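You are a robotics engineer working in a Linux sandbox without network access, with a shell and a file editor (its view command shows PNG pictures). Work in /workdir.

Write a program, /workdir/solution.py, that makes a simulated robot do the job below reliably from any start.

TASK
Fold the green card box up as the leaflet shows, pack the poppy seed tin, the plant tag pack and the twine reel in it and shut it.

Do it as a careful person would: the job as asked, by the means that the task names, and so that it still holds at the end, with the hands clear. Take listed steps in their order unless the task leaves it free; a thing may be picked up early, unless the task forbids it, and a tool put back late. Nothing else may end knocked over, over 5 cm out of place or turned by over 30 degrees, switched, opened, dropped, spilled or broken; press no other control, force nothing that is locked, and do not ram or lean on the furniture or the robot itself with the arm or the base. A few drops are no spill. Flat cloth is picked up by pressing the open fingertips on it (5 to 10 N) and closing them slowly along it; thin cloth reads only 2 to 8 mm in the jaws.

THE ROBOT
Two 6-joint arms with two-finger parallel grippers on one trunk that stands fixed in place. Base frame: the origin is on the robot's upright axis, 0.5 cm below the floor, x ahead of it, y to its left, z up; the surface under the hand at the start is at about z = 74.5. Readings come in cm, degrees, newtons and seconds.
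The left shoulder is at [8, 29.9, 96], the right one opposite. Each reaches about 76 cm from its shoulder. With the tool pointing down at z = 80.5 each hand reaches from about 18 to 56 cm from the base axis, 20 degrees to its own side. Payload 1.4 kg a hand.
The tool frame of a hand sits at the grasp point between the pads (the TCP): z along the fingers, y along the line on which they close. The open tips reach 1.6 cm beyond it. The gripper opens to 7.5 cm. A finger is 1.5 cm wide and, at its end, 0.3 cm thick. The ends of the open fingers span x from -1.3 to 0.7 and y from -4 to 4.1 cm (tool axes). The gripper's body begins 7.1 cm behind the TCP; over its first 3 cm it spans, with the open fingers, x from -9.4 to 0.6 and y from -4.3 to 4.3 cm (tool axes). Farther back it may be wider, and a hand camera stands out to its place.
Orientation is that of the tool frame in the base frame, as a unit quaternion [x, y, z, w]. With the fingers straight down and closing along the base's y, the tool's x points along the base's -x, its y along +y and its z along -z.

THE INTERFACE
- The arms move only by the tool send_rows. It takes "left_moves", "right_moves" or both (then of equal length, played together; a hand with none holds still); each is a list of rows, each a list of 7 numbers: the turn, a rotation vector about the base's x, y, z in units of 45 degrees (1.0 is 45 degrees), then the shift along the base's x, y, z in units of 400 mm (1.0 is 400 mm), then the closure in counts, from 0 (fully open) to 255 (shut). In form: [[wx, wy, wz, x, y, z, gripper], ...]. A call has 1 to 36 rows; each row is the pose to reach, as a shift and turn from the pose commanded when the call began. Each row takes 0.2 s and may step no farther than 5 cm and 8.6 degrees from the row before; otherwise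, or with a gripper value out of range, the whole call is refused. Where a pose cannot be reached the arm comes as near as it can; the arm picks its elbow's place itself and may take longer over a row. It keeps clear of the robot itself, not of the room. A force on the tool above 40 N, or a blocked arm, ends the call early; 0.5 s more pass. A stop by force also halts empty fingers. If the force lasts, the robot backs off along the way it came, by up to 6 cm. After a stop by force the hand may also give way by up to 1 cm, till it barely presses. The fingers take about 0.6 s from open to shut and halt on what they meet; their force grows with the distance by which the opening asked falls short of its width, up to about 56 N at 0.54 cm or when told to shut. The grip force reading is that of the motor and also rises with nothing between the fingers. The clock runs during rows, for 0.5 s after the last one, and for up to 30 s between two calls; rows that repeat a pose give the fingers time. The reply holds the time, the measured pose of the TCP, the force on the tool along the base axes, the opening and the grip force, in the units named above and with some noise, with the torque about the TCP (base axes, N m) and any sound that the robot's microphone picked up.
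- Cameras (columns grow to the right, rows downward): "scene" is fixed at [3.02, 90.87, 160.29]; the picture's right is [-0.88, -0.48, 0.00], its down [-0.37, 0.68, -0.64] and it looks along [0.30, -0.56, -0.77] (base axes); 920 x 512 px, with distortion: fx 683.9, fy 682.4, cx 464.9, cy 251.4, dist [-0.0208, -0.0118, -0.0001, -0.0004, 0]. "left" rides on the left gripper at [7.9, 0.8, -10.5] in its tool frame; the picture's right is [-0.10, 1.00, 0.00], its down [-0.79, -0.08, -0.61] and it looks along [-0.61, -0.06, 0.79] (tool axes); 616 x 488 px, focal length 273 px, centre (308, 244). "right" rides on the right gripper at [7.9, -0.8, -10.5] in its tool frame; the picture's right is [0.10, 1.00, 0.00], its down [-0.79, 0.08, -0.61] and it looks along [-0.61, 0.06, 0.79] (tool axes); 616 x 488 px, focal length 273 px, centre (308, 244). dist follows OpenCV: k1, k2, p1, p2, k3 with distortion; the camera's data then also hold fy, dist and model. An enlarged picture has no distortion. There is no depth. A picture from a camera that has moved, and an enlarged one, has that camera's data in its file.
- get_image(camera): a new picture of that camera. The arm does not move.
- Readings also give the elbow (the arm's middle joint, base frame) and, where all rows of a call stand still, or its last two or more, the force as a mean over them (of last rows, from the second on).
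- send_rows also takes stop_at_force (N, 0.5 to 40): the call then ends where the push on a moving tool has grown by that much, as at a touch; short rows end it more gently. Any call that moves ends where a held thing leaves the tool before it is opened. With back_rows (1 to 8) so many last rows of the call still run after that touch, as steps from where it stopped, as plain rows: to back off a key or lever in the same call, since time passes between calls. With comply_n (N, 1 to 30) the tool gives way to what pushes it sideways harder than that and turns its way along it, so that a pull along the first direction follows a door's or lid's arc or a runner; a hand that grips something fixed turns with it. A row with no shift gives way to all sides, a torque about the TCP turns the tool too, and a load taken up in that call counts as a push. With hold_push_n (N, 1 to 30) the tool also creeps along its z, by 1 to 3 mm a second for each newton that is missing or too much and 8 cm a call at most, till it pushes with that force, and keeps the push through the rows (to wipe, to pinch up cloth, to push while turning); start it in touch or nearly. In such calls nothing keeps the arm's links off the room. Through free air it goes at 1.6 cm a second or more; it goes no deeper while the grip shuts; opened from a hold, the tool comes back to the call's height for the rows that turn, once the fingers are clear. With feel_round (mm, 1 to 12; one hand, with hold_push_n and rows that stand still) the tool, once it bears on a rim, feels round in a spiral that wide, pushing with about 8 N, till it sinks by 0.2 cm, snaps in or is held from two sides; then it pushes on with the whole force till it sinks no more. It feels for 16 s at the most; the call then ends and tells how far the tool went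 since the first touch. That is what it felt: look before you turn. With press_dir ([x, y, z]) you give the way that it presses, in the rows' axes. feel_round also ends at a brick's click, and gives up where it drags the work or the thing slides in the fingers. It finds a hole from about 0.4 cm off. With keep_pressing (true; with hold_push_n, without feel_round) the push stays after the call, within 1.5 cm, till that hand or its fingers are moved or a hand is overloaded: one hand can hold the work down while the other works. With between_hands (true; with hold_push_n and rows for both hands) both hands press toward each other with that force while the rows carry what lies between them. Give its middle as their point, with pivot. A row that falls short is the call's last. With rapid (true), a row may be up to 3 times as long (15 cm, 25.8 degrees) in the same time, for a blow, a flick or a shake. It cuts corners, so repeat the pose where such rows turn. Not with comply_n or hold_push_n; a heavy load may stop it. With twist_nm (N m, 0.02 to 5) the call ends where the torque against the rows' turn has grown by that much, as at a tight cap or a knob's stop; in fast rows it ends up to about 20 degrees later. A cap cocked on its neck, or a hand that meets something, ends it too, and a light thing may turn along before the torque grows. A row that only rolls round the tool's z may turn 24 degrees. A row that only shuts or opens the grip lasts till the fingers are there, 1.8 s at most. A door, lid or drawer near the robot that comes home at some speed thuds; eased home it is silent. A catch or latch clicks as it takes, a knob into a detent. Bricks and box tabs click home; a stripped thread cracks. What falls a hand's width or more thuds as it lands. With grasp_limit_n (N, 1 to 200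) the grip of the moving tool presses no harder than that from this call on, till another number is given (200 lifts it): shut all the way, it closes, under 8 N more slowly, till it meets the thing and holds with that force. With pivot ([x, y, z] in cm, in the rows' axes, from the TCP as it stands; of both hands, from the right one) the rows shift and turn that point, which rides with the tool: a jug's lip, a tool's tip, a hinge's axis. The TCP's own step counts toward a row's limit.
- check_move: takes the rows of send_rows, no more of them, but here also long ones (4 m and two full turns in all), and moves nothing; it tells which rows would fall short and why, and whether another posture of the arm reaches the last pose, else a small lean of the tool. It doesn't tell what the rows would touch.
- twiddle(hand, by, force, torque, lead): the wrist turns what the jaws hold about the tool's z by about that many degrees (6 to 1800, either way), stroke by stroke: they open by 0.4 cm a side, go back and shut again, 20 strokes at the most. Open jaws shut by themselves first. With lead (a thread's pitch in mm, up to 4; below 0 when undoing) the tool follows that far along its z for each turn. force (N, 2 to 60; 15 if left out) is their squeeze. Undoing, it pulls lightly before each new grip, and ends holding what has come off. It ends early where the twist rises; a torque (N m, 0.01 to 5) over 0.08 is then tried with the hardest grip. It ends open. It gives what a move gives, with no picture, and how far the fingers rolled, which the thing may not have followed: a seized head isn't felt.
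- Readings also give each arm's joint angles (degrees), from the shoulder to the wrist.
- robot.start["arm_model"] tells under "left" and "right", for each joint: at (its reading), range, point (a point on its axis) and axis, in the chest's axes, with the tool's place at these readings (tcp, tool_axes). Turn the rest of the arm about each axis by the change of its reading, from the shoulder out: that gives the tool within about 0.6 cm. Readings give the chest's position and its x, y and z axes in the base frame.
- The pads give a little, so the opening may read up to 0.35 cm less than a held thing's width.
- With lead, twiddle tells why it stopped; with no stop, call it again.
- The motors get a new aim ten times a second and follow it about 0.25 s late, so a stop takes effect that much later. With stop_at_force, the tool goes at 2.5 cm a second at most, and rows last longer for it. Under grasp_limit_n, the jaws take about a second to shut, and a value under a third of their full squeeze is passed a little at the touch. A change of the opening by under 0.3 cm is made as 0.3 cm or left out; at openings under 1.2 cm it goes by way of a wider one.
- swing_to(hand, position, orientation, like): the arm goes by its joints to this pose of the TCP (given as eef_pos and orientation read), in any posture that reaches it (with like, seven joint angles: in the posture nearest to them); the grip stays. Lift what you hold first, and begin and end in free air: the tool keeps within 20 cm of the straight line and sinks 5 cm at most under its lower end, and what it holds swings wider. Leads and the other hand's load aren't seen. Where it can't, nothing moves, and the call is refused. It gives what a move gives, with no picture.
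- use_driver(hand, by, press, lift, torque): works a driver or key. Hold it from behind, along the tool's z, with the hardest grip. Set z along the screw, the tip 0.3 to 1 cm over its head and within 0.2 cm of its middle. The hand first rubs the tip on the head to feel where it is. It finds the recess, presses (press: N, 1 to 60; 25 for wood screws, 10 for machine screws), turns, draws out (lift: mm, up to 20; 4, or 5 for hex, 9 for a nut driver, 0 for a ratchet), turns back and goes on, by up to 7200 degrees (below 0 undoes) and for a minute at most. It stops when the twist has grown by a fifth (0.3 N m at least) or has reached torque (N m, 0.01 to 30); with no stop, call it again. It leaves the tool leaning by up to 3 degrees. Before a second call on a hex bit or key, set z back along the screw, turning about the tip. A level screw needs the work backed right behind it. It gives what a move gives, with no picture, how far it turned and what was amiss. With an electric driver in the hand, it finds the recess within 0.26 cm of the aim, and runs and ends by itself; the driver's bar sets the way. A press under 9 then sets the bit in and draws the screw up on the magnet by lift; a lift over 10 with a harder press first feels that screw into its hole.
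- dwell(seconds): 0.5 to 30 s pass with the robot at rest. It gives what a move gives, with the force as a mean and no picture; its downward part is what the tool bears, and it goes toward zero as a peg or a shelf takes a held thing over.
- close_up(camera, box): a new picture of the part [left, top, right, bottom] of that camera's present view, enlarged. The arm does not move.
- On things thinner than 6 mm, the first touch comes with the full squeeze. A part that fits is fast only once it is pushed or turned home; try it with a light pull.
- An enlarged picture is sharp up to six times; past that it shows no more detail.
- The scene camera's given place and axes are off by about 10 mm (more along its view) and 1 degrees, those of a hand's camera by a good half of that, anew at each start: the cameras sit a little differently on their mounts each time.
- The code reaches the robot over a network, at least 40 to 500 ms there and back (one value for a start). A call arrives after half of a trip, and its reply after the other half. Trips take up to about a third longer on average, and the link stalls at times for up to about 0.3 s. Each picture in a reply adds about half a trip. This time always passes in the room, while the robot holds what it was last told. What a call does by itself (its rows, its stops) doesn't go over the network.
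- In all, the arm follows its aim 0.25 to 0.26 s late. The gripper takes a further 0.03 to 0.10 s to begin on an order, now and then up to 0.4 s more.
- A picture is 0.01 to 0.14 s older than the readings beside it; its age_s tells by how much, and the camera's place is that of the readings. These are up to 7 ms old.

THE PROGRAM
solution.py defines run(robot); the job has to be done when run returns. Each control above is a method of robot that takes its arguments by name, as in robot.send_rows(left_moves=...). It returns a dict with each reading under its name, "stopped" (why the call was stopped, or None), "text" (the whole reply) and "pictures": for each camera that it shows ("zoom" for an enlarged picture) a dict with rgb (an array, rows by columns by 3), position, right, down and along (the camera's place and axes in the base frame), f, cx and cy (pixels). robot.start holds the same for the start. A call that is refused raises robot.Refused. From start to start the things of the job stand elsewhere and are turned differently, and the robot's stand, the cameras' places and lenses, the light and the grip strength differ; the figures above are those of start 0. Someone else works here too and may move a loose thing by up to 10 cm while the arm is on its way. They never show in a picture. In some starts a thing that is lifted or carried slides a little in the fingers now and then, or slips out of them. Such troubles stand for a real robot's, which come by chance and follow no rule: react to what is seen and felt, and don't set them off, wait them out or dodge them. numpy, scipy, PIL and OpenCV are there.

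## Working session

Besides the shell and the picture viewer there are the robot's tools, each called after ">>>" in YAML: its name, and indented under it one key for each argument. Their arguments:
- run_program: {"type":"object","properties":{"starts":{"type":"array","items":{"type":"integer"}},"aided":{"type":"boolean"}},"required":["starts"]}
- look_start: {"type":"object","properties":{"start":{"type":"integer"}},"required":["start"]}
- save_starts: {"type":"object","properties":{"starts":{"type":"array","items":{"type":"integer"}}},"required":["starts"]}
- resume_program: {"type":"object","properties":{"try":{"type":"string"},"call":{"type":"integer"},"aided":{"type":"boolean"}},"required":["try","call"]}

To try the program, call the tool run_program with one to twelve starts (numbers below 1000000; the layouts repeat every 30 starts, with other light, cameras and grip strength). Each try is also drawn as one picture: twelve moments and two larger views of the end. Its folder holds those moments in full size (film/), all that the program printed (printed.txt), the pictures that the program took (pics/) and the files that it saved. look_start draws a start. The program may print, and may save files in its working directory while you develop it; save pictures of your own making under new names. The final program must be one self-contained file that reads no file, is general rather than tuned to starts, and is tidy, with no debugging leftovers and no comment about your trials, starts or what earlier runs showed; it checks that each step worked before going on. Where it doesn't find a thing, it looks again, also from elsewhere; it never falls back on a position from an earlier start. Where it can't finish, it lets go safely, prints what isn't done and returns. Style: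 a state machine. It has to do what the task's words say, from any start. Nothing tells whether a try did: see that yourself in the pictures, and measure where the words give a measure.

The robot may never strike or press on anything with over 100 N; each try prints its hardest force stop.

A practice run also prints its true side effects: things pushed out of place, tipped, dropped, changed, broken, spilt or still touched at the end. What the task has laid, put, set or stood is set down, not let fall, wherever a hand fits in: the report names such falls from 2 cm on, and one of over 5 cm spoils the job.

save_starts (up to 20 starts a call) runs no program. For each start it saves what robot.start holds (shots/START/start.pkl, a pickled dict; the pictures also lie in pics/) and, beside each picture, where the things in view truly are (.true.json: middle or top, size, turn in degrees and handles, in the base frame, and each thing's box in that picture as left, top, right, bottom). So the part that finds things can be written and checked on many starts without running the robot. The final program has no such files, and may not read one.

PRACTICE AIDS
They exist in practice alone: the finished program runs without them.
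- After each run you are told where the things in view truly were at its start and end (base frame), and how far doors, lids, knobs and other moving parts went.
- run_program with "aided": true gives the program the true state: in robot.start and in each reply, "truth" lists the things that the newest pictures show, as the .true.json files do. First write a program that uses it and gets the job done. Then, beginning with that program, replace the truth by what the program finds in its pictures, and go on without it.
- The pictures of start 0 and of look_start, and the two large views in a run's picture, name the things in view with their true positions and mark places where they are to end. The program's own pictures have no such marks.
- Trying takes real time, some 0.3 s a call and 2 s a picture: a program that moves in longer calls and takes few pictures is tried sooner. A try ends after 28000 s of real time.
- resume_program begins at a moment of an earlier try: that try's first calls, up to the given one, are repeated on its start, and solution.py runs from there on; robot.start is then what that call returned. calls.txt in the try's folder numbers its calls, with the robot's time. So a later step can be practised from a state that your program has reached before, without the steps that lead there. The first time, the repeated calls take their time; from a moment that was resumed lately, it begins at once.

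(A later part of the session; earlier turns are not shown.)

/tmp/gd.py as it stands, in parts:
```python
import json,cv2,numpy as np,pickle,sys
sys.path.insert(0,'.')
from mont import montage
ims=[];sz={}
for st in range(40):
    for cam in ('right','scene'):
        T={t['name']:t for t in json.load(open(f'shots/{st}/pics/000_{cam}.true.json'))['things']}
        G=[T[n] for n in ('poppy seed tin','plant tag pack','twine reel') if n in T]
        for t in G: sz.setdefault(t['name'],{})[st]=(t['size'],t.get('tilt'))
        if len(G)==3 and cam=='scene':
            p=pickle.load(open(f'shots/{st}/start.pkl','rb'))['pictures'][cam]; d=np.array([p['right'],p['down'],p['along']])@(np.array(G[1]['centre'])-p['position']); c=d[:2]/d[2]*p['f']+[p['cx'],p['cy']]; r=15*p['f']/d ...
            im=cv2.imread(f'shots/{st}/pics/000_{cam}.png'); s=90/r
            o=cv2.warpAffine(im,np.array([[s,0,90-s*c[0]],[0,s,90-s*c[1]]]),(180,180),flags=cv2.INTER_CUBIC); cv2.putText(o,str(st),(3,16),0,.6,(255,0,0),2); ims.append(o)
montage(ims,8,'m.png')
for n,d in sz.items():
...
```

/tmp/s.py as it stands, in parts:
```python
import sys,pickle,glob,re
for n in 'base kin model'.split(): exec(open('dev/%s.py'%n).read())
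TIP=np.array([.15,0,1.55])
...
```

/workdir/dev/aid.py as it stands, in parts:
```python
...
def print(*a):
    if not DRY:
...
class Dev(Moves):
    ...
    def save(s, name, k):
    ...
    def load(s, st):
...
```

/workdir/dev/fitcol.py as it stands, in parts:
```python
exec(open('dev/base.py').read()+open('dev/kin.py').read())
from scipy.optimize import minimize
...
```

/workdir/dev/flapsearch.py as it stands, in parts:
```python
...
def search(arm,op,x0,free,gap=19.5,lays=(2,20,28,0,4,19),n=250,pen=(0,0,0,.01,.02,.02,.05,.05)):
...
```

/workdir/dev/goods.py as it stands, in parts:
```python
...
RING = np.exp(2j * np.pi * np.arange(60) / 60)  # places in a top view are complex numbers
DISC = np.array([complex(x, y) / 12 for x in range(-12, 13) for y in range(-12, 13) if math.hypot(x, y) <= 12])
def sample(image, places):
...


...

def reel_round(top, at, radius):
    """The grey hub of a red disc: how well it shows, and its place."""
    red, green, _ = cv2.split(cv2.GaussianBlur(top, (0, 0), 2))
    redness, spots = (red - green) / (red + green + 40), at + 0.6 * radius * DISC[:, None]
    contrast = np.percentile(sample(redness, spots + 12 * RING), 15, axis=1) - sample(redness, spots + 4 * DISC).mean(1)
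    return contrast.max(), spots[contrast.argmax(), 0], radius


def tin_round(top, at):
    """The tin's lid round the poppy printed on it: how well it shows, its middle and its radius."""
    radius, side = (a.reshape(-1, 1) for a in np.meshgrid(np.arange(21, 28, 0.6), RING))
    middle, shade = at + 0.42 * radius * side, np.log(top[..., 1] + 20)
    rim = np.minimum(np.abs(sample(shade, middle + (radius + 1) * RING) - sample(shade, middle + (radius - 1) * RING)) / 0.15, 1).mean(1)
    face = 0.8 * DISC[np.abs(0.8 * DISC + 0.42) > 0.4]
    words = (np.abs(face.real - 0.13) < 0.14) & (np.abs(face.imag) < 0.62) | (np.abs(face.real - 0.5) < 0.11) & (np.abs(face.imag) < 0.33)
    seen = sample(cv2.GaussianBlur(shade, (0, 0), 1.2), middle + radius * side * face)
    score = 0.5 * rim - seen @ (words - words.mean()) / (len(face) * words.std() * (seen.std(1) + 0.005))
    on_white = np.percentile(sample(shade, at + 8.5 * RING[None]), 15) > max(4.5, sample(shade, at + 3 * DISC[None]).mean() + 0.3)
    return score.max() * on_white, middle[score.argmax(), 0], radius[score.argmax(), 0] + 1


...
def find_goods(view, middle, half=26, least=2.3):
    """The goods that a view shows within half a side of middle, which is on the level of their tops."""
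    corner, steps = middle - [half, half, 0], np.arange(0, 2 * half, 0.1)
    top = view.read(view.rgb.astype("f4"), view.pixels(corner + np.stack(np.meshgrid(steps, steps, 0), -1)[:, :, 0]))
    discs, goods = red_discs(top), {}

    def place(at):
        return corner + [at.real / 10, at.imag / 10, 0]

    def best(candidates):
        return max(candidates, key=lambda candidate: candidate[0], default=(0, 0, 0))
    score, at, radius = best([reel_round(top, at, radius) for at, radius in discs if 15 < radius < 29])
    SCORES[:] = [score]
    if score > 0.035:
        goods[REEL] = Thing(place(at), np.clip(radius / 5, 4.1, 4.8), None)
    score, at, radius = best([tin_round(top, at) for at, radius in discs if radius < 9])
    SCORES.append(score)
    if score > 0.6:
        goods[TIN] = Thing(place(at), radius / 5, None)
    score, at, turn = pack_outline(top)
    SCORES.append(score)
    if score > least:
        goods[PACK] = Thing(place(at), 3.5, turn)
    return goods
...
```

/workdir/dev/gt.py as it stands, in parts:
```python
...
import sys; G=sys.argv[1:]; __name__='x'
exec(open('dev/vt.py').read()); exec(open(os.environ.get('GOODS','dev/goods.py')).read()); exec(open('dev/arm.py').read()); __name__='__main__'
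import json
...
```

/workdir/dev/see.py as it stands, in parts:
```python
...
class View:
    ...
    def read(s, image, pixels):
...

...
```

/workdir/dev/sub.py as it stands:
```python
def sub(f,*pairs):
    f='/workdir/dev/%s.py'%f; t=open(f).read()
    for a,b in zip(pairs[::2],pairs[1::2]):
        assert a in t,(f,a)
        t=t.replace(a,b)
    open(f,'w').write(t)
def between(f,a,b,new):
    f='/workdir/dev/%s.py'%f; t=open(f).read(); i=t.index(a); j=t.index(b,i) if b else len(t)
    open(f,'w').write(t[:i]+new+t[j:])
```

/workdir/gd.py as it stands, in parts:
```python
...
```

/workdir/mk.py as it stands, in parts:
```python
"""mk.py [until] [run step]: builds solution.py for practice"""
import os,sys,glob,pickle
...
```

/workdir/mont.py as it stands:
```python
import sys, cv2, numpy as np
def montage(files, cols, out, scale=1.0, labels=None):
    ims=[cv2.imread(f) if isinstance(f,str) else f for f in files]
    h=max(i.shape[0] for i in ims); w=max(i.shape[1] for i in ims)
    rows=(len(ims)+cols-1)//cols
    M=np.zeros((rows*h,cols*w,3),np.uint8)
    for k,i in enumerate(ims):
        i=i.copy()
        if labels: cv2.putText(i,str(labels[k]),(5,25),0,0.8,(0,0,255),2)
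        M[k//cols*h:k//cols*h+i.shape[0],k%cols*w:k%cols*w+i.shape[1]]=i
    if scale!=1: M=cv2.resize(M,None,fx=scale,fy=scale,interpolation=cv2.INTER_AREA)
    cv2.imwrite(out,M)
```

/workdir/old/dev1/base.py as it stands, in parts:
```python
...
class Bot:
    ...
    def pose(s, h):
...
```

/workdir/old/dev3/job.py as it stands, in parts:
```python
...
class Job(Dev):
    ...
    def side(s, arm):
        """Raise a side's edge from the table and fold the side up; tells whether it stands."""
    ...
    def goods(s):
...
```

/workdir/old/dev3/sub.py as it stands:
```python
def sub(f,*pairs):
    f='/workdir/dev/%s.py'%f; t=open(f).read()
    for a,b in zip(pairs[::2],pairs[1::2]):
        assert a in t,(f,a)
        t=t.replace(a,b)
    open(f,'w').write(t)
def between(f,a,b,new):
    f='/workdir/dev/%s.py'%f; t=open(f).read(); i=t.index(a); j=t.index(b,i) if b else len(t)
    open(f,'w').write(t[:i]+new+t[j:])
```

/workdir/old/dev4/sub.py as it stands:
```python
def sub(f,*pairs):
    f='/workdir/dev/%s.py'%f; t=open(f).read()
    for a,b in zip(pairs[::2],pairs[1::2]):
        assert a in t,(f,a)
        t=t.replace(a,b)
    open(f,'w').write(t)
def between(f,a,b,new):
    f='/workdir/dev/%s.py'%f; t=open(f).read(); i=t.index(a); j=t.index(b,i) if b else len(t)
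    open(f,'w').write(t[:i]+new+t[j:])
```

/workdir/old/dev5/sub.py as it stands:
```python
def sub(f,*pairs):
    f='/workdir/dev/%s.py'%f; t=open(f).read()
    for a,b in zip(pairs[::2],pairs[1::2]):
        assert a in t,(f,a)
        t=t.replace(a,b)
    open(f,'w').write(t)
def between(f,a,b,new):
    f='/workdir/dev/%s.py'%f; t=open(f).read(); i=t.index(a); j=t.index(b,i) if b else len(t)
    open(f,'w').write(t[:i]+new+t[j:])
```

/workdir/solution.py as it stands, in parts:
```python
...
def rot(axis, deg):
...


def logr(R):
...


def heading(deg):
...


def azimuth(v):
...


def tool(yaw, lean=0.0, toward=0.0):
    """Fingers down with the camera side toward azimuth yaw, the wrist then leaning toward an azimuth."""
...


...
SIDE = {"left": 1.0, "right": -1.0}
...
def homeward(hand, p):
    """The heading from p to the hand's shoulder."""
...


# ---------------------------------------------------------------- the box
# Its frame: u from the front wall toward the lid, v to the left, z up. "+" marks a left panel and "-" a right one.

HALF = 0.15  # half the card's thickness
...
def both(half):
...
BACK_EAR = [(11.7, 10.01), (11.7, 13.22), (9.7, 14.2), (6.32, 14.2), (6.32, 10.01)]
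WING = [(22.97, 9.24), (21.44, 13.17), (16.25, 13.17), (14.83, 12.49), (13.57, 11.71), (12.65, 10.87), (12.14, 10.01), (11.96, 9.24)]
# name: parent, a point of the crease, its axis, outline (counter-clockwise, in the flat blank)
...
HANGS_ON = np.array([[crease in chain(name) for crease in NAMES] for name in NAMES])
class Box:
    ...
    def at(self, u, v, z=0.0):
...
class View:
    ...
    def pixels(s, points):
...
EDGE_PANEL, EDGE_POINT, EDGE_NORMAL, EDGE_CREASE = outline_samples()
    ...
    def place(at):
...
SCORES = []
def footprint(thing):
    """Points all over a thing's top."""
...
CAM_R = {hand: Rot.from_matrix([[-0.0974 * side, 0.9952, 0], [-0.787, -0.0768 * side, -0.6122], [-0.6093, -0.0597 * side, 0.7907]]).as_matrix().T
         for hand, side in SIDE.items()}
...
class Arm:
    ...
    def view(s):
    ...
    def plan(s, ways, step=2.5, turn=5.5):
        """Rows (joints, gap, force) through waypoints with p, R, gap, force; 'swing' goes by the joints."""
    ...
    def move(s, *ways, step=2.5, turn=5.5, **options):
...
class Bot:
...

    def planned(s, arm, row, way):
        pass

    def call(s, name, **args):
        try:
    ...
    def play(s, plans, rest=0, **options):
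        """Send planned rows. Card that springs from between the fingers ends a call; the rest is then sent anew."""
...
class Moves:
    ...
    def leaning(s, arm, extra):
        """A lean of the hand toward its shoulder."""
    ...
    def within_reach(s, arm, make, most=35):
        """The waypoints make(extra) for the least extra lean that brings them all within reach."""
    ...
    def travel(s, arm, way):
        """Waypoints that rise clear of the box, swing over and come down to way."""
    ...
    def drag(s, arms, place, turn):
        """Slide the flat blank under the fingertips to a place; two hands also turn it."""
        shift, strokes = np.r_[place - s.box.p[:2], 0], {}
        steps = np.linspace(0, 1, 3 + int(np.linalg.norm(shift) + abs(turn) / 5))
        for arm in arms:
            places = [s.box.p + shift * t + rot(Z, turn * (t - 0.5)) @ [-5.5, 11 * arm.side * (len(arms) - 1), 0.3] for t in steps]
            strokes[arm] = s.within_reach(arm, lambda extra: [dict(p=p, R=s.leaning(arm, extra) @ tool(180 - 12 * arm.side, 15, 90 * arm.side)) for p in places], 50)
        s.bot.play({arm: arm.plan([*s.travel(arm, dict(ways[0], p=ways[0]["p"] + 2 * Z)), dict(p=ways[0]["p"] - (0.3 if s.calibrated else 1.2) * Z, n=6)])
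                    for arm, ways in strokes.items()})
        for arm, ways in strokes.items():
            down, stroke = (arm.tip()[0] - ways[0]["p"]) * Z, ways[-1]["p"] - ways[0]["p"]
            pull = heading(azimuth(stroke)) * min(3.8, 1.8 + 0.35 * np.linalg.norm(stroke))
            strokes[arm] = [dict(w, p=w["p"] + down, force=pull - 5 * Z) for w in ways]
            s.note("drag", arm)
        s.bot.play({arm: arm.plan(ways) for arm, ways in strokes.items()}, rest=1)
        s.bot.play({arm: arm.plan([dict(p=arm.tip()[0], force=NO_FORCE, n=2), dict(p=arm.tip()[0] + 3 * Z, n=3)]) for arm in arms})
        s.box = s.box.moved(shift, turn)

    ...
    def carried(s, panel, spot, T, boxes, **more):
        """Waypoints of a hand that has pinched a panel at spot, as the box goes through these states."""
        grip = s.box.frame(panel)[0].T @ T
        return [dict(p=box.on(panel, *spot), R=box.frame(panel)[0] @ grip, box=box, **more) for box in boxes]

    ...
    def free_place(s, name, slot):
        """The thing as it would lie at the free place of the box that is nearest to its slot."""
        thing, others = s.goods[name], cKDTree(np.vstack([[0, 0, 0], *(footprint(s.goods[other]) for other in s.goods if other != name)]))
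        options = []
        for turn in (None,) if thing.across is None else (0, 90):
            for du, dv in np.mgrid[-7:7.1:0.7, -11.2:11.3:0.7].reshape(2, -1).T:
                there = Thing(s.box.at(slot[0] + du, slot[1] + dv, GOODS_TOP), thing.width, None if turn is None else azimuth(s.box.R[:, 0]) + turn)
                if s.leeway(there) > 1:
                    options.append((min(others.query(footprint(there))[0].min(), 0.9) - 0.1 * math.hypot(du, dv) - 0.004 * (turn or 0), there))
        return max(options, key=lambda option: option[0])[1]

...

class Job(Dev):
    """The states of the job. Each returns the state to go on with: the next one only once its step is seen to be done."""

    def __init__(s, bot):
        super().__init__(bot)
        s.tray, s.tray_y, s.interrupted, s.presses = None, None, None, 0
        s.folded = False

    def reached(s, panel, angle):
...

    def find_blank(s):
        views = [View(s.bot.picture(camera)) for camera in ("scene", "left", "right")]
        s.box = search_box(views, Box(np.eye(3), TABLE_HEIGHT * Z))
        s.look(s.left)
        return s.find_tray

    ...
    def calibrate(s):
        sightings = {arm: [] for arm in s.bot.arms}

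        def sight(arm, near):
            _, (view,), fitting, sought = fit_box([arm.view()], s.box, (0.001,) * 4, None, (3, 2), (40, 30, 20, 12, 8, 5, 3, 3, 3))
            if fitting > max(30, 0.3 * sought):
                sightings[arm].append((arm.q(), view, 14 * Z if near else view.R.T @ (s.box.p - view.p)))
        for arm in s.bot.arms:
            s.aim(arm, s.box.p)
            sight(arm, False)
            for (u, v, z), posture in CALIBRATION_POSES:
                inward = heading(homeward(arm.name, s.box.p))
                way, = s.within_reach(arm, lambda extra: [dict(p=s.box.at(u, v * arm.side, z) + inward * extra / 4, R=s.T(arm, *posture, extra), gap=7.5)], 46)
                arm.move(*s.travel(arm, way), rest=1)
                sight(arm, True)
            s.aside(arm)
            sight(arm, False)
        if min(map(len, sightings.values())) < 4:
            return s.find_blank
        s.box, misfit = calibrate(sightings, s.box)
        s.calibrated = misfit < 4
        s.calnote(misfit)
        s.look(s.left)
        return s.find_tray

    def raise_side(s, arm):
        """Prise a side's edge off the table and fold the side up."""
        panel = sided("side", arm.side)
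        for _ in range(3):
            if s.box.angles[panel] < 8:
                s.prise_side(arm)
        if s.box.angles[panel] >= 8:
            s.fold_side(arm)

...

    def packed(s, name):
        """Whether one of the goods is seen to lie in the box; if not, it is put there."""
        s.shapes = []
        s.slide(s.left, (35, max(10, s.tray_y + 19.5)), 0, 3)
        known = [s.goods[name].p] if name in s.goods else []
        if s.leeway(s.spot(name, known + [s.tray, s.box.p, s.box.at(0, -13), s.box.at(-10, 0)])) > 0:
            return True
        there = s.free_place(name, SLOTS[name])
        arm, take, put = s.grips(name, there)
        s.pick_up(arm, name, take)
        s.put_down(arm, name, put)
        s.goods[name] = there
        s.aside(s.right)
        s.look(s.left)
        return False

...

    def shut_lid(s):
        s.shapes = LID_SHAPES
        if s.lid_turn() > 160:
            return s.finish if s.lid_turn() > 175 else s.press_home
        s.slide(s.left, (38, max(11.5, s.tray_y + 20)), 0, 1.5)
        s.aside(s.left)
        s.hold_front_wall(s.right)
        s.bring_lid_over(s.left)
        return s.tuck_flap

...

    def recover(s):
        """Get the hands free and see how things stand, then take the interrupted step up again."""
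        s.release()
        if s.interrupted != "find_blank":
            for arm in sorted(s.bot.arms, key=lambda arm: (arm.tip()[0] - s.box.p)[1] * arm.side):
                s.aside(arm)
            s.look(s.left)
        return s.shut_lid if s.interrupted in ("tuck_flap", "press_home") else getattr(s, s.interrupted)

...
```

```bash
cd /workdir; d=$(ls -d runs/099*); grep -vE "LOOK|CHECK|== recover" $d/notes.txt | tr -s ' ' | cut -c1-150 | head -56; python3 gd.py 099
```

```text
== pack_tin 1 549 t 757.7
553 pinch l [-0.1 -9.8 2.5] e [-0.1 -0.1 -0.1] F [0 0 1] g 0.18 front 89 top 89 inner 90 fear+ 90 fear- 90 side+ 92 side- 90 back 33 bear+ 89 bear- 91
568 GOODS [0.2 1.1 3.2] reel [ 5. -24.3] e[-0.2 -0.2] tin [-12.2 -22.7] e[-0.1 -0.3] pack [ -3.7 -23.5] e[-0.3 -0.2]
GRIP right 20 1.8 yaw -90 1.7 yaw -156 [2.9 4.5 0.6]
573 GOODS [0. 1.1 2.2] tin [-12.4 -22.6] e[-0.3 -0.2]
580 land r [-11.8 -22.9 0.5] e [ 0.9 -0.9 -0.1] F [ 1 -1 3] g 5.59 box (35.3, 9.7, 0.0, 0)
582 grip r [-12.5 -22.3 0.5] e [ 0.2 -0.3 -0.1] F [ 3 -1 6] g 4.48
586 SLIP r [-12.7 -17.1 6.6] e [ 0. -0.1 0. ] F [-2 -3 0] g 7.47
FAIL pack_tin 588 Trouble('slipped')
== pack_tin 2 605 t 832.2
610 GOODS [0.2 0.8 3.1] reel [ 4.9 -23.9] e[-0.1 -0.2] tin [-12.7 -17.6] e[-0. -0.2] pack [ -3.8 -23. ] e[-0.2 -0.2]
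GRIP right 20 1.8 yaw -97 1.8 yaw -141 [2.9 4.6 0.6]
615 GOODS [0. 0.9 2. ] tin [-13. -17.4] e[-0.4 0. ]
627 land r [-11.8 -18.3 0.6] e [ 2.2 -1.9 -0.1] F [ 0 -4 5] g 6.07
631 grip r [-12.5 -16.9 0.7] e [ 1.5 -0.6 0. ] F [ 0 -1 2] g 4.44
637 put r [2.8 4.4 0.8] e [ 0. -0.3 0.5] F [-1 -2 4] g 4.44
== pack_tin 3 647 t 872.3
650 GOODS [0. 1.1 1.5] tin [3.2 4.4] e[ 0.1 -0.1]
== pack_tags 1 650 t 875.0
655 GOODS [0.2 0. 2.9] reel [ 4.3 -23.6] e[-0.1 -0.4] pack [ -4.2 -22.2] e[ 0. -0.2]
GRIP right 5 1.8 yaw -95 1.6 yaw -90 [-2.3 0.1 0.6]
660 GOODS [0. 0. 2.8] pack [ -4.2 -22.2] e[ 0.1 -0.1]
664 land r [ -4. -22.1 0.7] e [ 0.3 -0.2 -0. ] F [-1 0 1] g 4.7
666 grip r [ -4. -22.2 0.6] e [ 0.3 -0.2 -0. ] F [1 0 2] g 3.22
670 SLIP r [ -3.2 -10.1 6.9] e [ 0.3 -0.2 0.2] F [-2 -3 1] g 7.47
FAIL pack_tags 672 Trouble('slipped')
== pack_tags 2 689 t 925.5
694 GOODS [0.2 0. 2.5] reel [ 4.2 -23.5] e[-0.1 -0.2] pack [ -4.4 -17.6] e[ 0.2 -0. ]
GRIP right 5 1.8 yaw -90 1.6 yaw -90 [-2.3 0.1 0.6]
699 GOODS [0. 0. 2.6] pack [ -5. -17.5] e[-0.4 0. ]
703 land r [ -4.8 -17.4 1.1] e [ 0.4 -0.2 0.4] F [0 0 5] g 4.7
705 grip r [ -4.6 -17.4 1.1] e [ 0.6 -0.1 0.4] F [ 0 -1 5] g 3.22
711 put r [-2.3 -0.1 0.9] e [ 0.2 -0.2 0.6] F [-1 -2 3] g 3.22
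== pack_tags 3 721 t 964.2
724 GOODS [0. 1.1 2.8] tin [2.9 4.2] e[-0.1 -0.3] pack [-2.1 -1.1] e[-0.2 -0.6]
== pack_reel 1 724 t 966.7
729 GOODS [0.2 0. 1.6] reel [ 4.1 -23.6] e[-0.1 -0.3]
GRIP right 10 1.8 yaw -109 1.5 yaw 168 [ 2.8 -4.2 0.6]
734 GOODS [0.3 0. 1.5] reel [ 4. -23.3] e[-0.2 -0.1]
738 land r [ 4.3 -23.3 0.8] e [ 0.3 -0.3 0.1] F [1 0 2] g 5.51
740 grip r [ 4.1 -23.2 0.6] e [ 0.2 -0.2 -0.1] F [0 0 2] g 4.25
744 SLIP r [ 2.9 -8.3 7.1] e [ 0.3 -0.1 0.3] F [ 0 -1 1] g 7.44
FAIL pack_reel 746 Trouble('slipped')
== pack_reel 2 763 t 1018.6
768 GOODS [-0.1 0. 1.6]
771 GOODS [-0.1 0. 1.6]
776 GOODS [-0. 1.1 2.8] tin [2.9 4.2] e[-0.1 -0.2] pack [-1.9 -0.8] e[-0.1 -0.2]
781 GOODS [-0. 1.1 2.7] tin [2.6 4.2] e[-0.4 -0.2] pack [-2.2 -0.4] e[-0.3 0.2]
786 GOODS [-0. 1.2 2.7] tin [3. 4.2] e[-0.1 -0.2] pack [-1.9 -0.9] e[-0.1 -0.3]
791 GOODS [-0. 0. 1.5]
794 GOODS [-0. 0. 1.5]
799 GOODS [-0. 1.2 2.8] tin [3.1 4.3] e[ 0.1 -0.1] pack [-1.9 -1. ] e[-0.1 -0.4]
804 GOODS [-0. 1. 2.7] tin [2.9 4.1] e[-0.1 -0.3] pack [-2.2 -1. ] e[-0.3 -0.4]
809 GOODS [-0. 1.2 2.7] tin [2.9 4.3] e[-0.1 -0.1] pack [-1.9 -0.9] e[-0.1 -0.3]
814 GOODS [0. 0. 1.6]
817 GOODS [0. 0. 1.6]
099_start32 tin(2.9 4.3 1.0 t0 y-54)pack ack(-2.0 -0.7 1.0 t180 y-1)pack eel(2.3 -4.9 1.0 t180 y-86)pack
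```

```bash
cd /workdir; python3 - <<'E'
from PIL import Image
import glob
a=sorted(glob.glob('/workdir/runs/099_start32/pics/*left.png'),key=lambda f:int(f.split('/')[-1].split('_')[0]))
m=Image.new('RGB',(1200,480))
for i,f in enumerate((a[-10],a[-4])): m.paste(Image.open(f).crop((150,0,450,240)).resize((600,480),Image.LANCZOS),(600*i,0))
m.save('/workdir/m.png')
E
```

```text
(no output)
```

View /workdir/m.png

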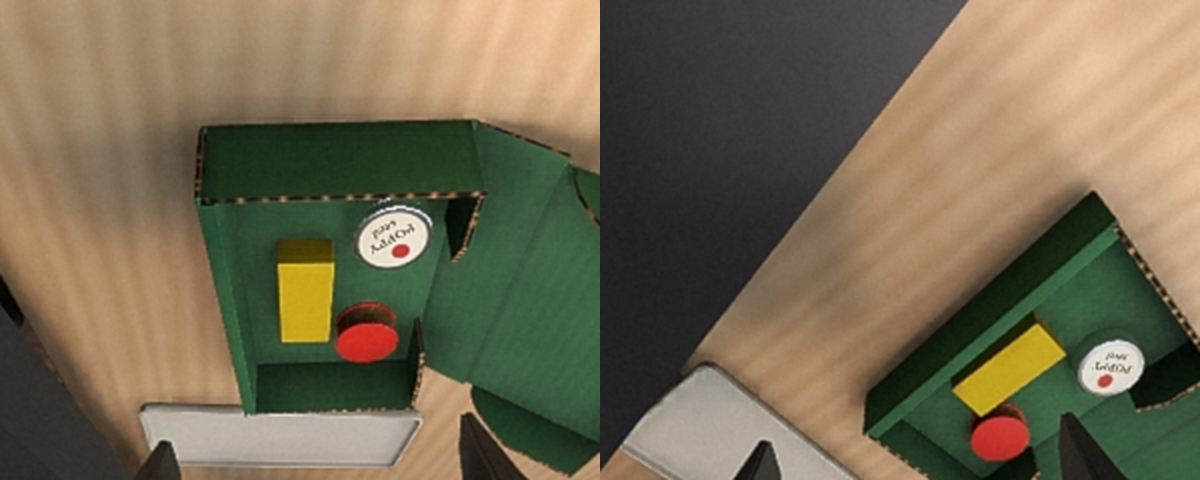

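```bash
cd /workdir; cat > /tmp/e.py <<'E'
from sub import *
between('goods','def reel_round','def tin_round','''def reel_round(top, at, radius):
    """The reel's flange, known by its grey hub or, upside down, by its pure red: how well it shows, its middle and its radius."""
    red, green, blue = cv2.split(cv2.GaussianBlur(top, (0, 0), 2))
    redness, spots = (red - green) / (red + green + 40), at + 0.6 * radius * DISC[:, None]
    hub = np.percentile(sample(redness, spots + 12 * RING), 15, axis=1) - sample(redness, spots + 4 * DISC).mean(1)
    if hub.max() > 0.035:
        return 1 + hub.max(), spots[hub.argmax(), 0], radius
    return np.median(sample((red - green - np.abs(green - blue)) / (red + green + 150), spots)), at, radius


''')
sub('goods','if score > 0.035:','if score > 0.2:')
E
cd dev; PYTHONPATH=. python3 /tmp/e.py; cd ..; cat > /tmp/t4.py <<'E'
exec(open('dev/base.py').read());exec(open('dev/goods.py').read().replace('> 0.035','> 9')); import pickle
D=[d for d in pickle.load(open('/tmp/discs.pkl','rb')) if 15<d['r']<29]
for k in (0,1): print(np.percentile([reel_round(d['crop'].astype('f4'),50+50j,d['r'])[0] for d in D if d['reel']==k],[0,5,25,50,90,100]).round(2))
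E
python3 /tmp/t4.py; OMP_NUM_THREADS=1 Q=1 python3 dev/gt.py 099
```

```text
[0.03 0.04 0.06 0.07 0.14 0.16]
[0.04 0.15 0.19 0.21 0.27 0.34]
102 {'off reel': 3} 0.2258174960980392 0.2710926780000005
```

```bash
cd /workdir; cat > /tmp/e.py <<'E'
from sub import *
import re
sub('goods','if score > 0.2:','if score > 0.17:')
def doc(f,**docs):
    p='/workdir/dev/%s.py'%f; t=open(p).read()
    for name,text in docs.items():
        m=list(re.finditer(r'^( *)def %s\(.*\):\n'%name,t,re.M)); assert len(m)==1,(f,name,len(m)); m=m[0]
        assert not t[m.end():].lstrip().startswith('"""'),name
        t=t[:m.end()]+m[1]+'    """'+text+'"""\n'+t[m.end():]
    open(p,'w').write(t)
doc('base',rotv='The matrix of a rotation vector.',rot='The matrix of a turn about an axis.',logr='The rotation vector of a matrix.',heading='The level unit vector at an azimuth.',inside='Which points lie inside a polygon.')
doc('kin',joints_of='The six joint angles of an arm; the readings hold a seventh that never moves.')
doc('model',mirror="An outline's image on the other side of the blank.",both='A whole outline from its left half.',chain='The creases between a panel and the base.',at="A point of the box's frame in the robot's.",on='Where a panel has this point of the flat blank.')
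doc('see',read='The values of an image at these pixels.')
doc('goods',sample='The values of a top view at these places.')
doc('arm',measured="The tool's pose as the robot reads it.",q='The joint readings.',tip="The fingertips' true place and the tool's axes, now or at other joint readings.",target='The same at the end of the way last sent.',camera="The hand camera's true axes and place.",margin="How far within the joints' limits a pose of the fingertips lies, in degrees.",solve='The joint readings at which the fingertips have this pose.',rows='The arguments of send_rows for steps that give each moving arm a place, axes and closure.')
doc('ops',above='The point p, raised to at least this height over the table.',aside='Bring the hand out of the way, to where its camera still sees the box.',park='Bring the hand far out to its own side.',let_go='Lift the hand if it is holding the box down.',
 prise_side="Lift a side's edge so far that a finger fits under it.",fold_side='Get a finger under a side and fold it so far over that it springs back to upright.',fold_ear='Push an ear in, keep it there while its crease sets, and let it come back.',unpinch='Open the fingers and draw them off the card.',
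 roll_front='Stand the front wall up, bend its top over the ears and stroke the inner wall down.',lock_front="Press on the front wall's top till the tabs click into their slots.",pick_up='Look once more from close by, then grip the thing.',press_lid=None or 'x') if 0 else None
doc('ops',above='The point p, raised to at least this height over the table.',aside='Bring the hand out of the way, to where its camera still sees the box.',park='Bring the hand far out to its own side.',let_go='Lift the hand if it is holding the box down.',
 prise_side="Lift a side's edge so far that a finger fits under it.",fold_side='Get a finger under a side and fold it so far over that it springs back to upright.',fold_ear='Push an ear in, keep it there while its crease sets, and let it come back.',unpinch='Open the fingers and draw them off the card.',
 roll_front='Stand the front wall up, bend its top over the ears and stroke the inner wall down.',lock_front="Press on the front wall's top till the tabs click into their slots.",pick_up='Look once more from close by, then grip the thing.')
doc('job',place_blank='Slide the blank to where both hands reach it, square to the robot.',calibrate="Look at the blank from several sides to learn each arm's errors.",front_wall='Roll the front wall over the ears; it is locked once both tabs have clicked or it stays after a second press.',shut_lid='Bring the lid over, unless it is seen to be down.')
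sub('job','''    def find_blank(s):''','''    # getting ready

    def find_blank(s):''','''    def raise_side(s, arm):''','''    # folding, in the leaflet's order

    def raise_side(s, arm):''','''    def packed(s, name):''','''    # packing

    def packed(s, name):''','''    def shut_lid(s):''','''    # shutting

    def shut_lid(s):''','''    def recover(s):''','''    # troubles and the end

    def recover(s):''')
E
cd dev; PYTHONPATH=. python3 /tmp/e.py; cd ..; cat > fin.py <<'E'
"""fin.py: builds the final solution.py"""
import re,io,tokenize,ast,builtins,sys
LIMIT=130
HEAD='''"""Fold the green card box up as its leaflet shows, pack the three goods in it and shut it.

The hands' cameras keep a hinged model of the box up to date, and all ways are planned on that model.
The class Job, at the end, holds the states. Lengths are in cm, angles in degrees, forces in newtons.
"""
'''
src=HEAD+'\n\n'.join(open('dev/%s.py'%n).read().strip('\n')+'\n' for n in 'base kin model see goods arm cal ops job main'.split())
src=re.sub(r'^ *(s\.(good|grip|tray|cal)?note\(|SCORES|s\.bot\.planned\().*\n','',src,flags=re.M)
for a,b in (('    def planned(s, arm, row, way):\n        pass\n\n',''),('Job(Dev)','Job(Moves)'),('@ grip, box=box, **more','@ grip, **more')):
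    assert a in src,a; src=src.replace(a,b)
L=src.split('\n')
for t in reversed(list(tokenize.generate_tokens(io.StringIO(src).readline))):
    if t.type==tokenize.NAME and t.string=='s': r,c=t.start; L[r-1]=L[r-1][:c]+'self'+L[r-1][c+1:]
src='\n'.join(L); before=ast.dump(ast.parse(src))
# join continuation lines, then wrap anew
toks=list(tokenize.generate_tokens(io.StringIO(src).readline)); spans=[]; start=None
for t in toks:
    if t.type==tokenize.NEWLINE: spans.append((start,t.start[0])); start=None
    elif start is None and t.type not in(tokenize.NL,tokenize.COMMENT,tokenize.INDENT,tokenize.DEDENT): start=t.start[0]
def wrap(line):
    ind=len(line)-len(line.lstrip()); text=line.strip()
    T=[t for t in tokenize.generate_tokens(io.StringIO(text+'\n').readline) if t.string.strip()]
    cands=[]; stack=[]; inf=0
    for i,t in enumerate(T):
        if stack and not inf and text[t.start[1]-1]==' ' and t.type!=tokenize.COMMENT:
            prev=T[i-1].string; kind=None; ctx=text[stack[-1]:t.start[1]]
            if prev==',' and not re.search(r'(for|lambda) [\w ,()]*$',re.sub(r' in .*',':',ctx)): kind=1
            if t.string=='for': kind=0
            if t.string in('if','else','or'): kind=2
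            if t.string in('and','|','&'): kind=3
            if t.string in'+-' and prev not in',:' and text[t.end[1]]==' ': kind=5
            if kind is not None: cands.append((t.start[1],tuple(stack),kind+6*len(stack)**1.5))
        inf+=(t.type==tokenize.FSTRING_START)-(t.type==tokenize.FSTRING_END)
        if t.type==tokenize.OP and t.string in'([{': stack.append(t.start[1])
        if t.type==tokenize.OP and t.string in')]}': stack.pop()
    def go(segs,cost):
        pos,col=segs[-1]
        if col+len(text)-pos<=LIMIT: return cost+(8 if len(text)-pos<14 else 0),segs
        best=(1e9,segs)
        if len(segs)<5:
            for c,st,k in cands:
                if c>pos and col+c-pos-1<=LIMIT:
                    p0,c0=[s for s in segs if s[0]<=st[-1]][-1]; best=min(best,go(segs+[(c,c0+st[-1]-p0+1)],cost+k+10+(LIMIT-col-c+pos)*.02+(8 if c-pos<10 else 0)))
        return best
    cost,segs=go([(0,ind)],0)
    if cost>1e8: return [line],cost
    return [' '*col+text[p:q].rstrip() for (p,col),(q,_) in zip(segs,segs[1:]+[(None,0)])],cost/(len(segs)-1 or 1)
ugly=[]
for a,b in spans[::-1]:
    if '"""' in L[a-1] or L[a-1].endswith('{') or any('  # ' in l for l in L[a-1:b]): continue
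    line=' '.join([L[a-1]]+[l.strip() for l in L[a:b]]); L[a-1:b],cost=wrap(line)
    if 32<cost<1e8: ugly.append('\n'.join(wrap(line)[0]))
src='\n'.join(L); tree=ast.parse(src); assert ast.dump(tree)==before
open('solution.py','w').write(src)
defined={n.id for n in ast.walk(tree) if isinstance(n,ast.Name) and isinstance(n.ctx,ast.Store)}|{n.name for n in ast.walk(tree) if isinstance(n,(ast.FunctionDef,ast.ClassDef,ast.ExceptHandler))}|{n.arg for n in ast.walk(tree) if isinstance(n,ast.arg)}|{n.asname or n.name for n in ast.walk(tree) if isinstance(n,ast.alias)}
used={n.id for n in ast.walk(tree) if isinstance(n,ast.Name) and isinstance(n.ctx,ast.Load)}; attrs={n.attr for n in ast.walk(tree) if isinstance(n,ast.Attribute) and isinstance(n.ctx,ast.Load)}
own={n.attr for n in ast.walk(tree) if isinstance(n,ast.Attribute) and isinstance(n.value,ast.Name) and n.value.id=='self'}; stored={n.attr for n in ast.walk(tree) if isinstance(n,ast.Attribute) and isinstance(n.ctx,ast.Store)}
print(len(L),'lines; undefined',used-defined-set(dir(builtins)),own-stored-defined,'unused',(defined|stored)-used-attrs)
if len(sys.argv)>1:
    print(*ugly[::-1],sep='\n'); print('LONG'); print(*[l for l in L if len(l)>LIMIT],sep='\n')
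else: print(len(ugly),'ugly',sum(len(l)>LIMIT for l in L),'long')
E
python3 fin.py 1
```

```text
1724 lines; undefined set() set() unused {'_', 'run'}
        grid = np.stack(np.meshgrid(*(np.linspace(low + 0.01, high - 0.01, 2 + int(3 * (high - low)))
                                      for low, high in zip(poly.min(0), poly.max(0)))), -1).reshape(-1, 2)
            J[:, 4:first] = np.radians((np.cross(points[:, None] - pivots,
                                                 pull[:, None]) * axes).sum(2)) * HANGS_ON[EDGE_PANEL[index]]
    words = (np.abs(face.real - 0.13) < 0.14) & (np.abs(face.imag) < 0.62) | (np.abs(face.real
                                                                                     - 0.5) < 0.11) & (np.abs(face.imag) < 0.33)
CAM_R = {hand: Rot.from_matrix([[-0.0974 * side, 0.9952, 0], [-0.787, -0.0768 * side, -0.6122],
                                [-0.6093, -0.0597 * side, 0.7907]]).as_matrix().T for hand, side in SIDE.items()}
                out += [np.degrees(logr(turn @ view.R @ R.T)) / 0.3, (x[25:] + turn @ (view.p + view.R @ ahead - box.p) - p
                                                                      - R @ ahead) / (0.1 + 0.004 * np.linalg.norm(ahead))]
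            strokes[arm] = self.within_reach(arm, lambda extra: [dict(p=p, R=self.leaning(arm, extra) @ tool(180 - 12 * arm.side,
                                                                                                             15, 90 * arm.side))
                                                                 for p in places], 50)
        self.bot.play({arm: arm.plan([*self.travel(arm, dict(ways[0], p=ways[0]["p"] + 2 * Z)),
                                      dict(p=ways[0]["p"] - (0.3 if self.calibrated else 1.2) * Z, n=6)])
                       for arm, ways in strokes.items()})
        thing, others = self.goods[name], cKDTree(np.vstack([[0, 0, 0], *(footprint(self.goods[other])
                                                                          for other in self.goods if other != name)]))
                    options.append((min(others.query(footprint(there))[0].min(), 0.9) - 0.1 * math.hypot(du, dv)
                                    - 0.004 * (turn or 0), there))
                way, = self.within_reach(arm, lambda extra: [dict(p=self.box.at(u, v * arm.side, z) + inward * extra / 4,
                                                                  R=self.T(arm, *posture, extra), gap=7.5)], 46)
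LONG
    "inner": ("top", (-12.04, 0), (0, 1), both([(-12.04, 9.35), (-16.41, 9.07), (-16.41, 7.04), (-16.71, 6.89), (-16.71, 3.74), (-16.41, 3.57)])),
    """Middle and radius of the round reddish patches in a top view, which has a pixel to the millimetre; the purest reds first."""
```

```bash
cd /workdir; cat > /tmp/e.py <<'E'
from sub import *
sub('model','''        grid = np.stack(np.meshgrid(*(np.linspace(low + 0.01, high - 0.01, 2 + int(3 * (high - low))) for low, high in zip(poly.min(0), poly.max(0)))), -1).reshape(-1, 2)
''','''        steps = [np.linspace(low + 0.01, high - 0.01, 2 + int(3 * (high - low))) for low, high in zip(poly.min(0), poly.max(0))]
        grid = np.stack(np.meshgrid(*steps), -1).reshape(-1, 2)
''','''both([(-12.04, 9.35), (-16.41, 9.07), (-16.41, 7.04), (-16.71, 6.89), (-16.71, 3.74), (-16.41, 3.57)])),''','INNER_WALL),',
'''WING = [(22.97''','''INNER_WALL = both([(-12.04, 9.35), (-16.41, 9.07), (-16.41, 7.04), (-16.71, 6.89), (-16.71, 3.74), (-16.41, 3.57)])
WING = [(22.97''','''marks a left panel and "-" a right one.
''','''marks a left panel and "-" a right one;
# "fear" and "bear" are the front and back ears, "tuck" is the lid's flap.
''')
sub('see','''            J[:, 4:first] = np.radians((np.cross(points[:, None] - pivots, pull[:, None]) * axes).sum(2)) * HANGS_ON[EDGE_PANEL[index]]
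''','''            levers = (np.cross(points[:, None] - pivots, pull[:, None]) * axes).sum(2)
            J[:, 4:first] = np.radians(levers) * HANGS_ON[EDGE_PANEL[index]]
''')
sub('goods','''    words = (np.abs(face.real - 0.13) < 0.14) & (np.abs(face.imag) < 0.62) | (np.abs(face.real - 0.5) < 0.11) & (np.abs(face.imag) < 0.33)
''','''    words = (np.abs(face.real - 0.13) < 0.14) & (np.abs(face.imag) < 0.62)
    words |= (np.abs(face.real - 0.5) < 0.11) & (np.abs(face.imag) < 0.33)
''','"""Middle and radius of the round reddish patches in a top view, which has a pixel to the millimetre; the purest reds first."""','"""Middle and radius of the round reddish patches in a top view, which has a pixel to the millimetre."""')
sub('arm','''CAM_R = {hand: Rot.from_matrix([[-0.0974 * side, 0.9952, 0], [-0.787, -0.0768 * side, -0.6122], [-0.6093, -0.0597 * side, 0.7907]]).as_matrix().T
         for hand, side in SIDE.items()}''','''CAM_R = {hand: rot(Z, 90 + 5.585 * side) @ rot(X, -37.75) for hand, side in SIDE.items()}  # the hand camera in the tool's frame''')
sub('cal','''                out += [np.degrees(logr(turn @ view.R @ R.T)) / 0.3,
                        (x[25:] + turn @ (view.p + view.R @ ahead - box.p) - p - R @ ahead) / (0.1 + 0.004 * np.linalg.norm(ahead))]
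''','''                apart = x[25:] + turn @ (view.p + view.R @ ahead - box.p) - p - R @ ahead
                out += [np.degrees(logr(turn @ view.R @ R.T)) / 0.3, apart / (0.1 + 0.004 * np.linalg.norm(ahead))]
''')
sub('ops','''            strokes[arm] = s.within_reach(arm, lambda extra: [dict(p=p, R=s.leaning(arm, extra) @ tool(180 - 12 * arm.side, 15, 90 * arm.side)) for p in places], 50)
        s.bot.play({arm: arm.plan([*s.travel(arm, dict(ways[0], p=ways[0]["p"] + 2 * Z)), dict(p=ways[0]["p"] - (0.3 if s.calibrated else 1.2) * Z, n=6)])
                    for arm, ways in strokes.items()})
''','''            T = tool(180 - 12 * arm.side, 15, 90 * arm.side)
            strokes[arm] = s.within_reach(arm, lambda extra: [dict(p=p, R=s.leaning(arm, extra) @ T) for p in places], 50)
        deeper = (0.3 if s.calibrated else 1.2) * Z
        s.bot.play({arm: arm.plan([*s.travel(arm, dict(first, p=first["p"] + 2 * Z)), dict(p=first["p"] - deeper, n=6)])
                    for arm, (first, *_) in strokes.items()})
''','''        thing, others = s.goods[name], cKDTree(''','''        thing = s.goods[name]
        others = cKDTree(''','''                    options.append((min(others.query(footprint(there))[0].min(), 0.9) - 0.1''','''                    room = min(others.query(footprint(there))[0].min(), 0.9)
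                    options.append((room - 0.1''')
sub('job','''                inward = heading(homeward(arm.name, s.box.p))
                way, = s.within_reach(arm, lambda extra: [dict(p=s.box.at(u, v * arm.side, z) + inward * extra / 4, R=s.T(arm, *posture, extra), gap=7.5)], 46)
                arm.move(*s.travel(arm, way), rest=1)''','''                p, inward = s.box.at(u, v * arm.side, z), heading(homeward(arm.name, s.box.p)) / 4
                way, = s.within_reach(arm, lambda extra: [dict(p=p + inward * extra, R=s.T(arm, *posture, extra))], 46)
                arm.move(*s.travel(arm, dict(way, gap=7.5)), rest=1)''')
E
cd dev; PYTHONPATH=. python3 /tmp/e.py; cd ..; python3 fin.py 1; python3 - <<'E'
exec(open('/workdir/solution.py').read())
for hand,side in SIDE.items():
    old=Rot.from_matrix([[-0.0974 * side, 0.9952, 0], [-0.787, -0.0768 * side, -0.6122], [-0.6093, -0.0597 * side, 0.7907]]).as_matrix().T
    print(np.degrees(logr(old@CAM_R[hand].T)).round(4))
E
grep -n "def roll_front" solution.py; sed -n '/def fold_side/,/def fold_back_ear/p' solution.py; tail -45 solution.py
```

```text
1723 lines; undefined set() set() unused {'run', '_'}

LONG

[0.0053 0.0019 0.0009]
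[-0.0053  0.0019 -0.0009]
1095:    def roll_front(self, arm):
    def fold_side(self, arm):
        """Get a finger under a side and fold it so far over that it springs back to upright."""
        panel, sd = sided("side", arm.side), arm.side
        ways = self.sweep(arm, panel, (-1, 12.7 * sd), np.linspace(20, 142, 19), (180, 40, 90), 3.5)
        arm.move(*self.travel(arm, dict(p=self.box.at(-1, 15.6 * sd, 1.8), R=ways[0]["R"], gap=0)),
                 dict(p=self.box.at(-1, 15.6 * sd, 0.6), n=3))
        if self.box.angles[panel] < 30:
            depth = min(1.2, 6.2 * math.sin(math.radians(self.box.angles[panel])) - 0.45)
            first = self.sweep(arm, panel, lambda th: (-1, sd * (14.39 - depth * math.cos(math.radians(50 - th)))),
                               np.linspace(self.box.angles[panel], 65, 12), (180, 40, 90), 4)
            push = -self.box.R[:, 1] * sd * 4
            arm.move(dict(p=self.box.at(-1, 15.3 * sd, 0), force=-2 * Z, n=2),
                     dict(p=self.box.at(-1, (14.5 - 0.65 * depth) * sd, 0), force=push - Z, n=4))
            self.follow(arm, [dict(w, force=w["force"] - w["axes"][:, 1] * sd * 3, n=2) for w in first], 5, 2, (0, 0, 1))
        arm.move(dict(ways[0], n=4, force=NO_FORCE))
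        self.follow(arm, ways[1:10])
        self.follow(arm, [dict(w, force=w["axes"] @ [0, 0, 6]) for w in ways[10:] + ways[-1:] * 5], 3, 2, (0, 0, 1))
        self.bot.wait(4.0)
        arm.move(*[dict(w, force=NO_FORCE) for w in ways[:4:-2]])
        self.box = self.box.but({panel: 82})
        self.look(arm)

    def fold_front_ear(self, arm):
        panel = sided("fear", arm.side)

        def spot(th):
            return -11.0, arm.side * np.interp(th, [0, 70], [10.5, 11.5])

        def posture(th):
            return np.interp(th, [0, 45], [180, 222]), np.interp(th, [30, 75, 105], [12, 20, 10]), np.interp(th,
                                                                                                             [0, 70], [90, 155])
        self.fold_ear(arm, panel, self.sweep(arm, panel, spot, np.linspace(-15, 115, 14), posture, 0.7, 3.0), 7, 72)

    def fold_back_ear(self, arm):
        self.press_lid(self.left)
        self.aside(self.right)
        self.look(self.left)
        return self.shut_lid

    # troubles and the end

    def recover(self):
        """Get the hands free and see how things stand, then take the interrupted step up again."""
        self.release()
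        if self.interrupted != "find_blank":
            for arm in sorted(self.bot.arms, key=lambda arm: (arm.tip()[0] - self.box.p)[1] * arm.side):
                self.aside(arm)
            self.look(self.left)
        return self.shut_lid if self.interrupted in ("tuck_flap", "press_home") else getattr(self, self.interrupted)

    def finish(self):
        self.park(self.left)
        self.park(self.right)

    def give_up(self):
        """Let go, draw the hands away and tell what is left to do."""
        for step in (self.release, self.finish):
            with contextlib.suppress(Trouble):
                step()
        done = {"fold up the box": self.folded,
                **{f"pack the {name}": self.folded and name in self.goods and self.leeway(self.goods[name]) > -1
                   for name in SLOTS}, "shut the box": self.folded and self.lid_turn() > 175}
        print("Not done:", ", ".join(step for step in done if not done[step]) or "draw the hands away")


def run(robot):
    job = Job(Bot(robot))
    state, visits = job.find_blank, collections.Counter()
    while state and visits[state] < MOST_VISITS[state.__name__]:
        visits[state] += 1
        try:
            state = state()
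        except (Trouble, ValueError, IndexError) as trouble:
            print(f"{state.__name__}: {trouble}")
            if state != job.recover:
                job.interrupted = state.__name__
            state = job.recover
    if state:
        job.give_up()
```

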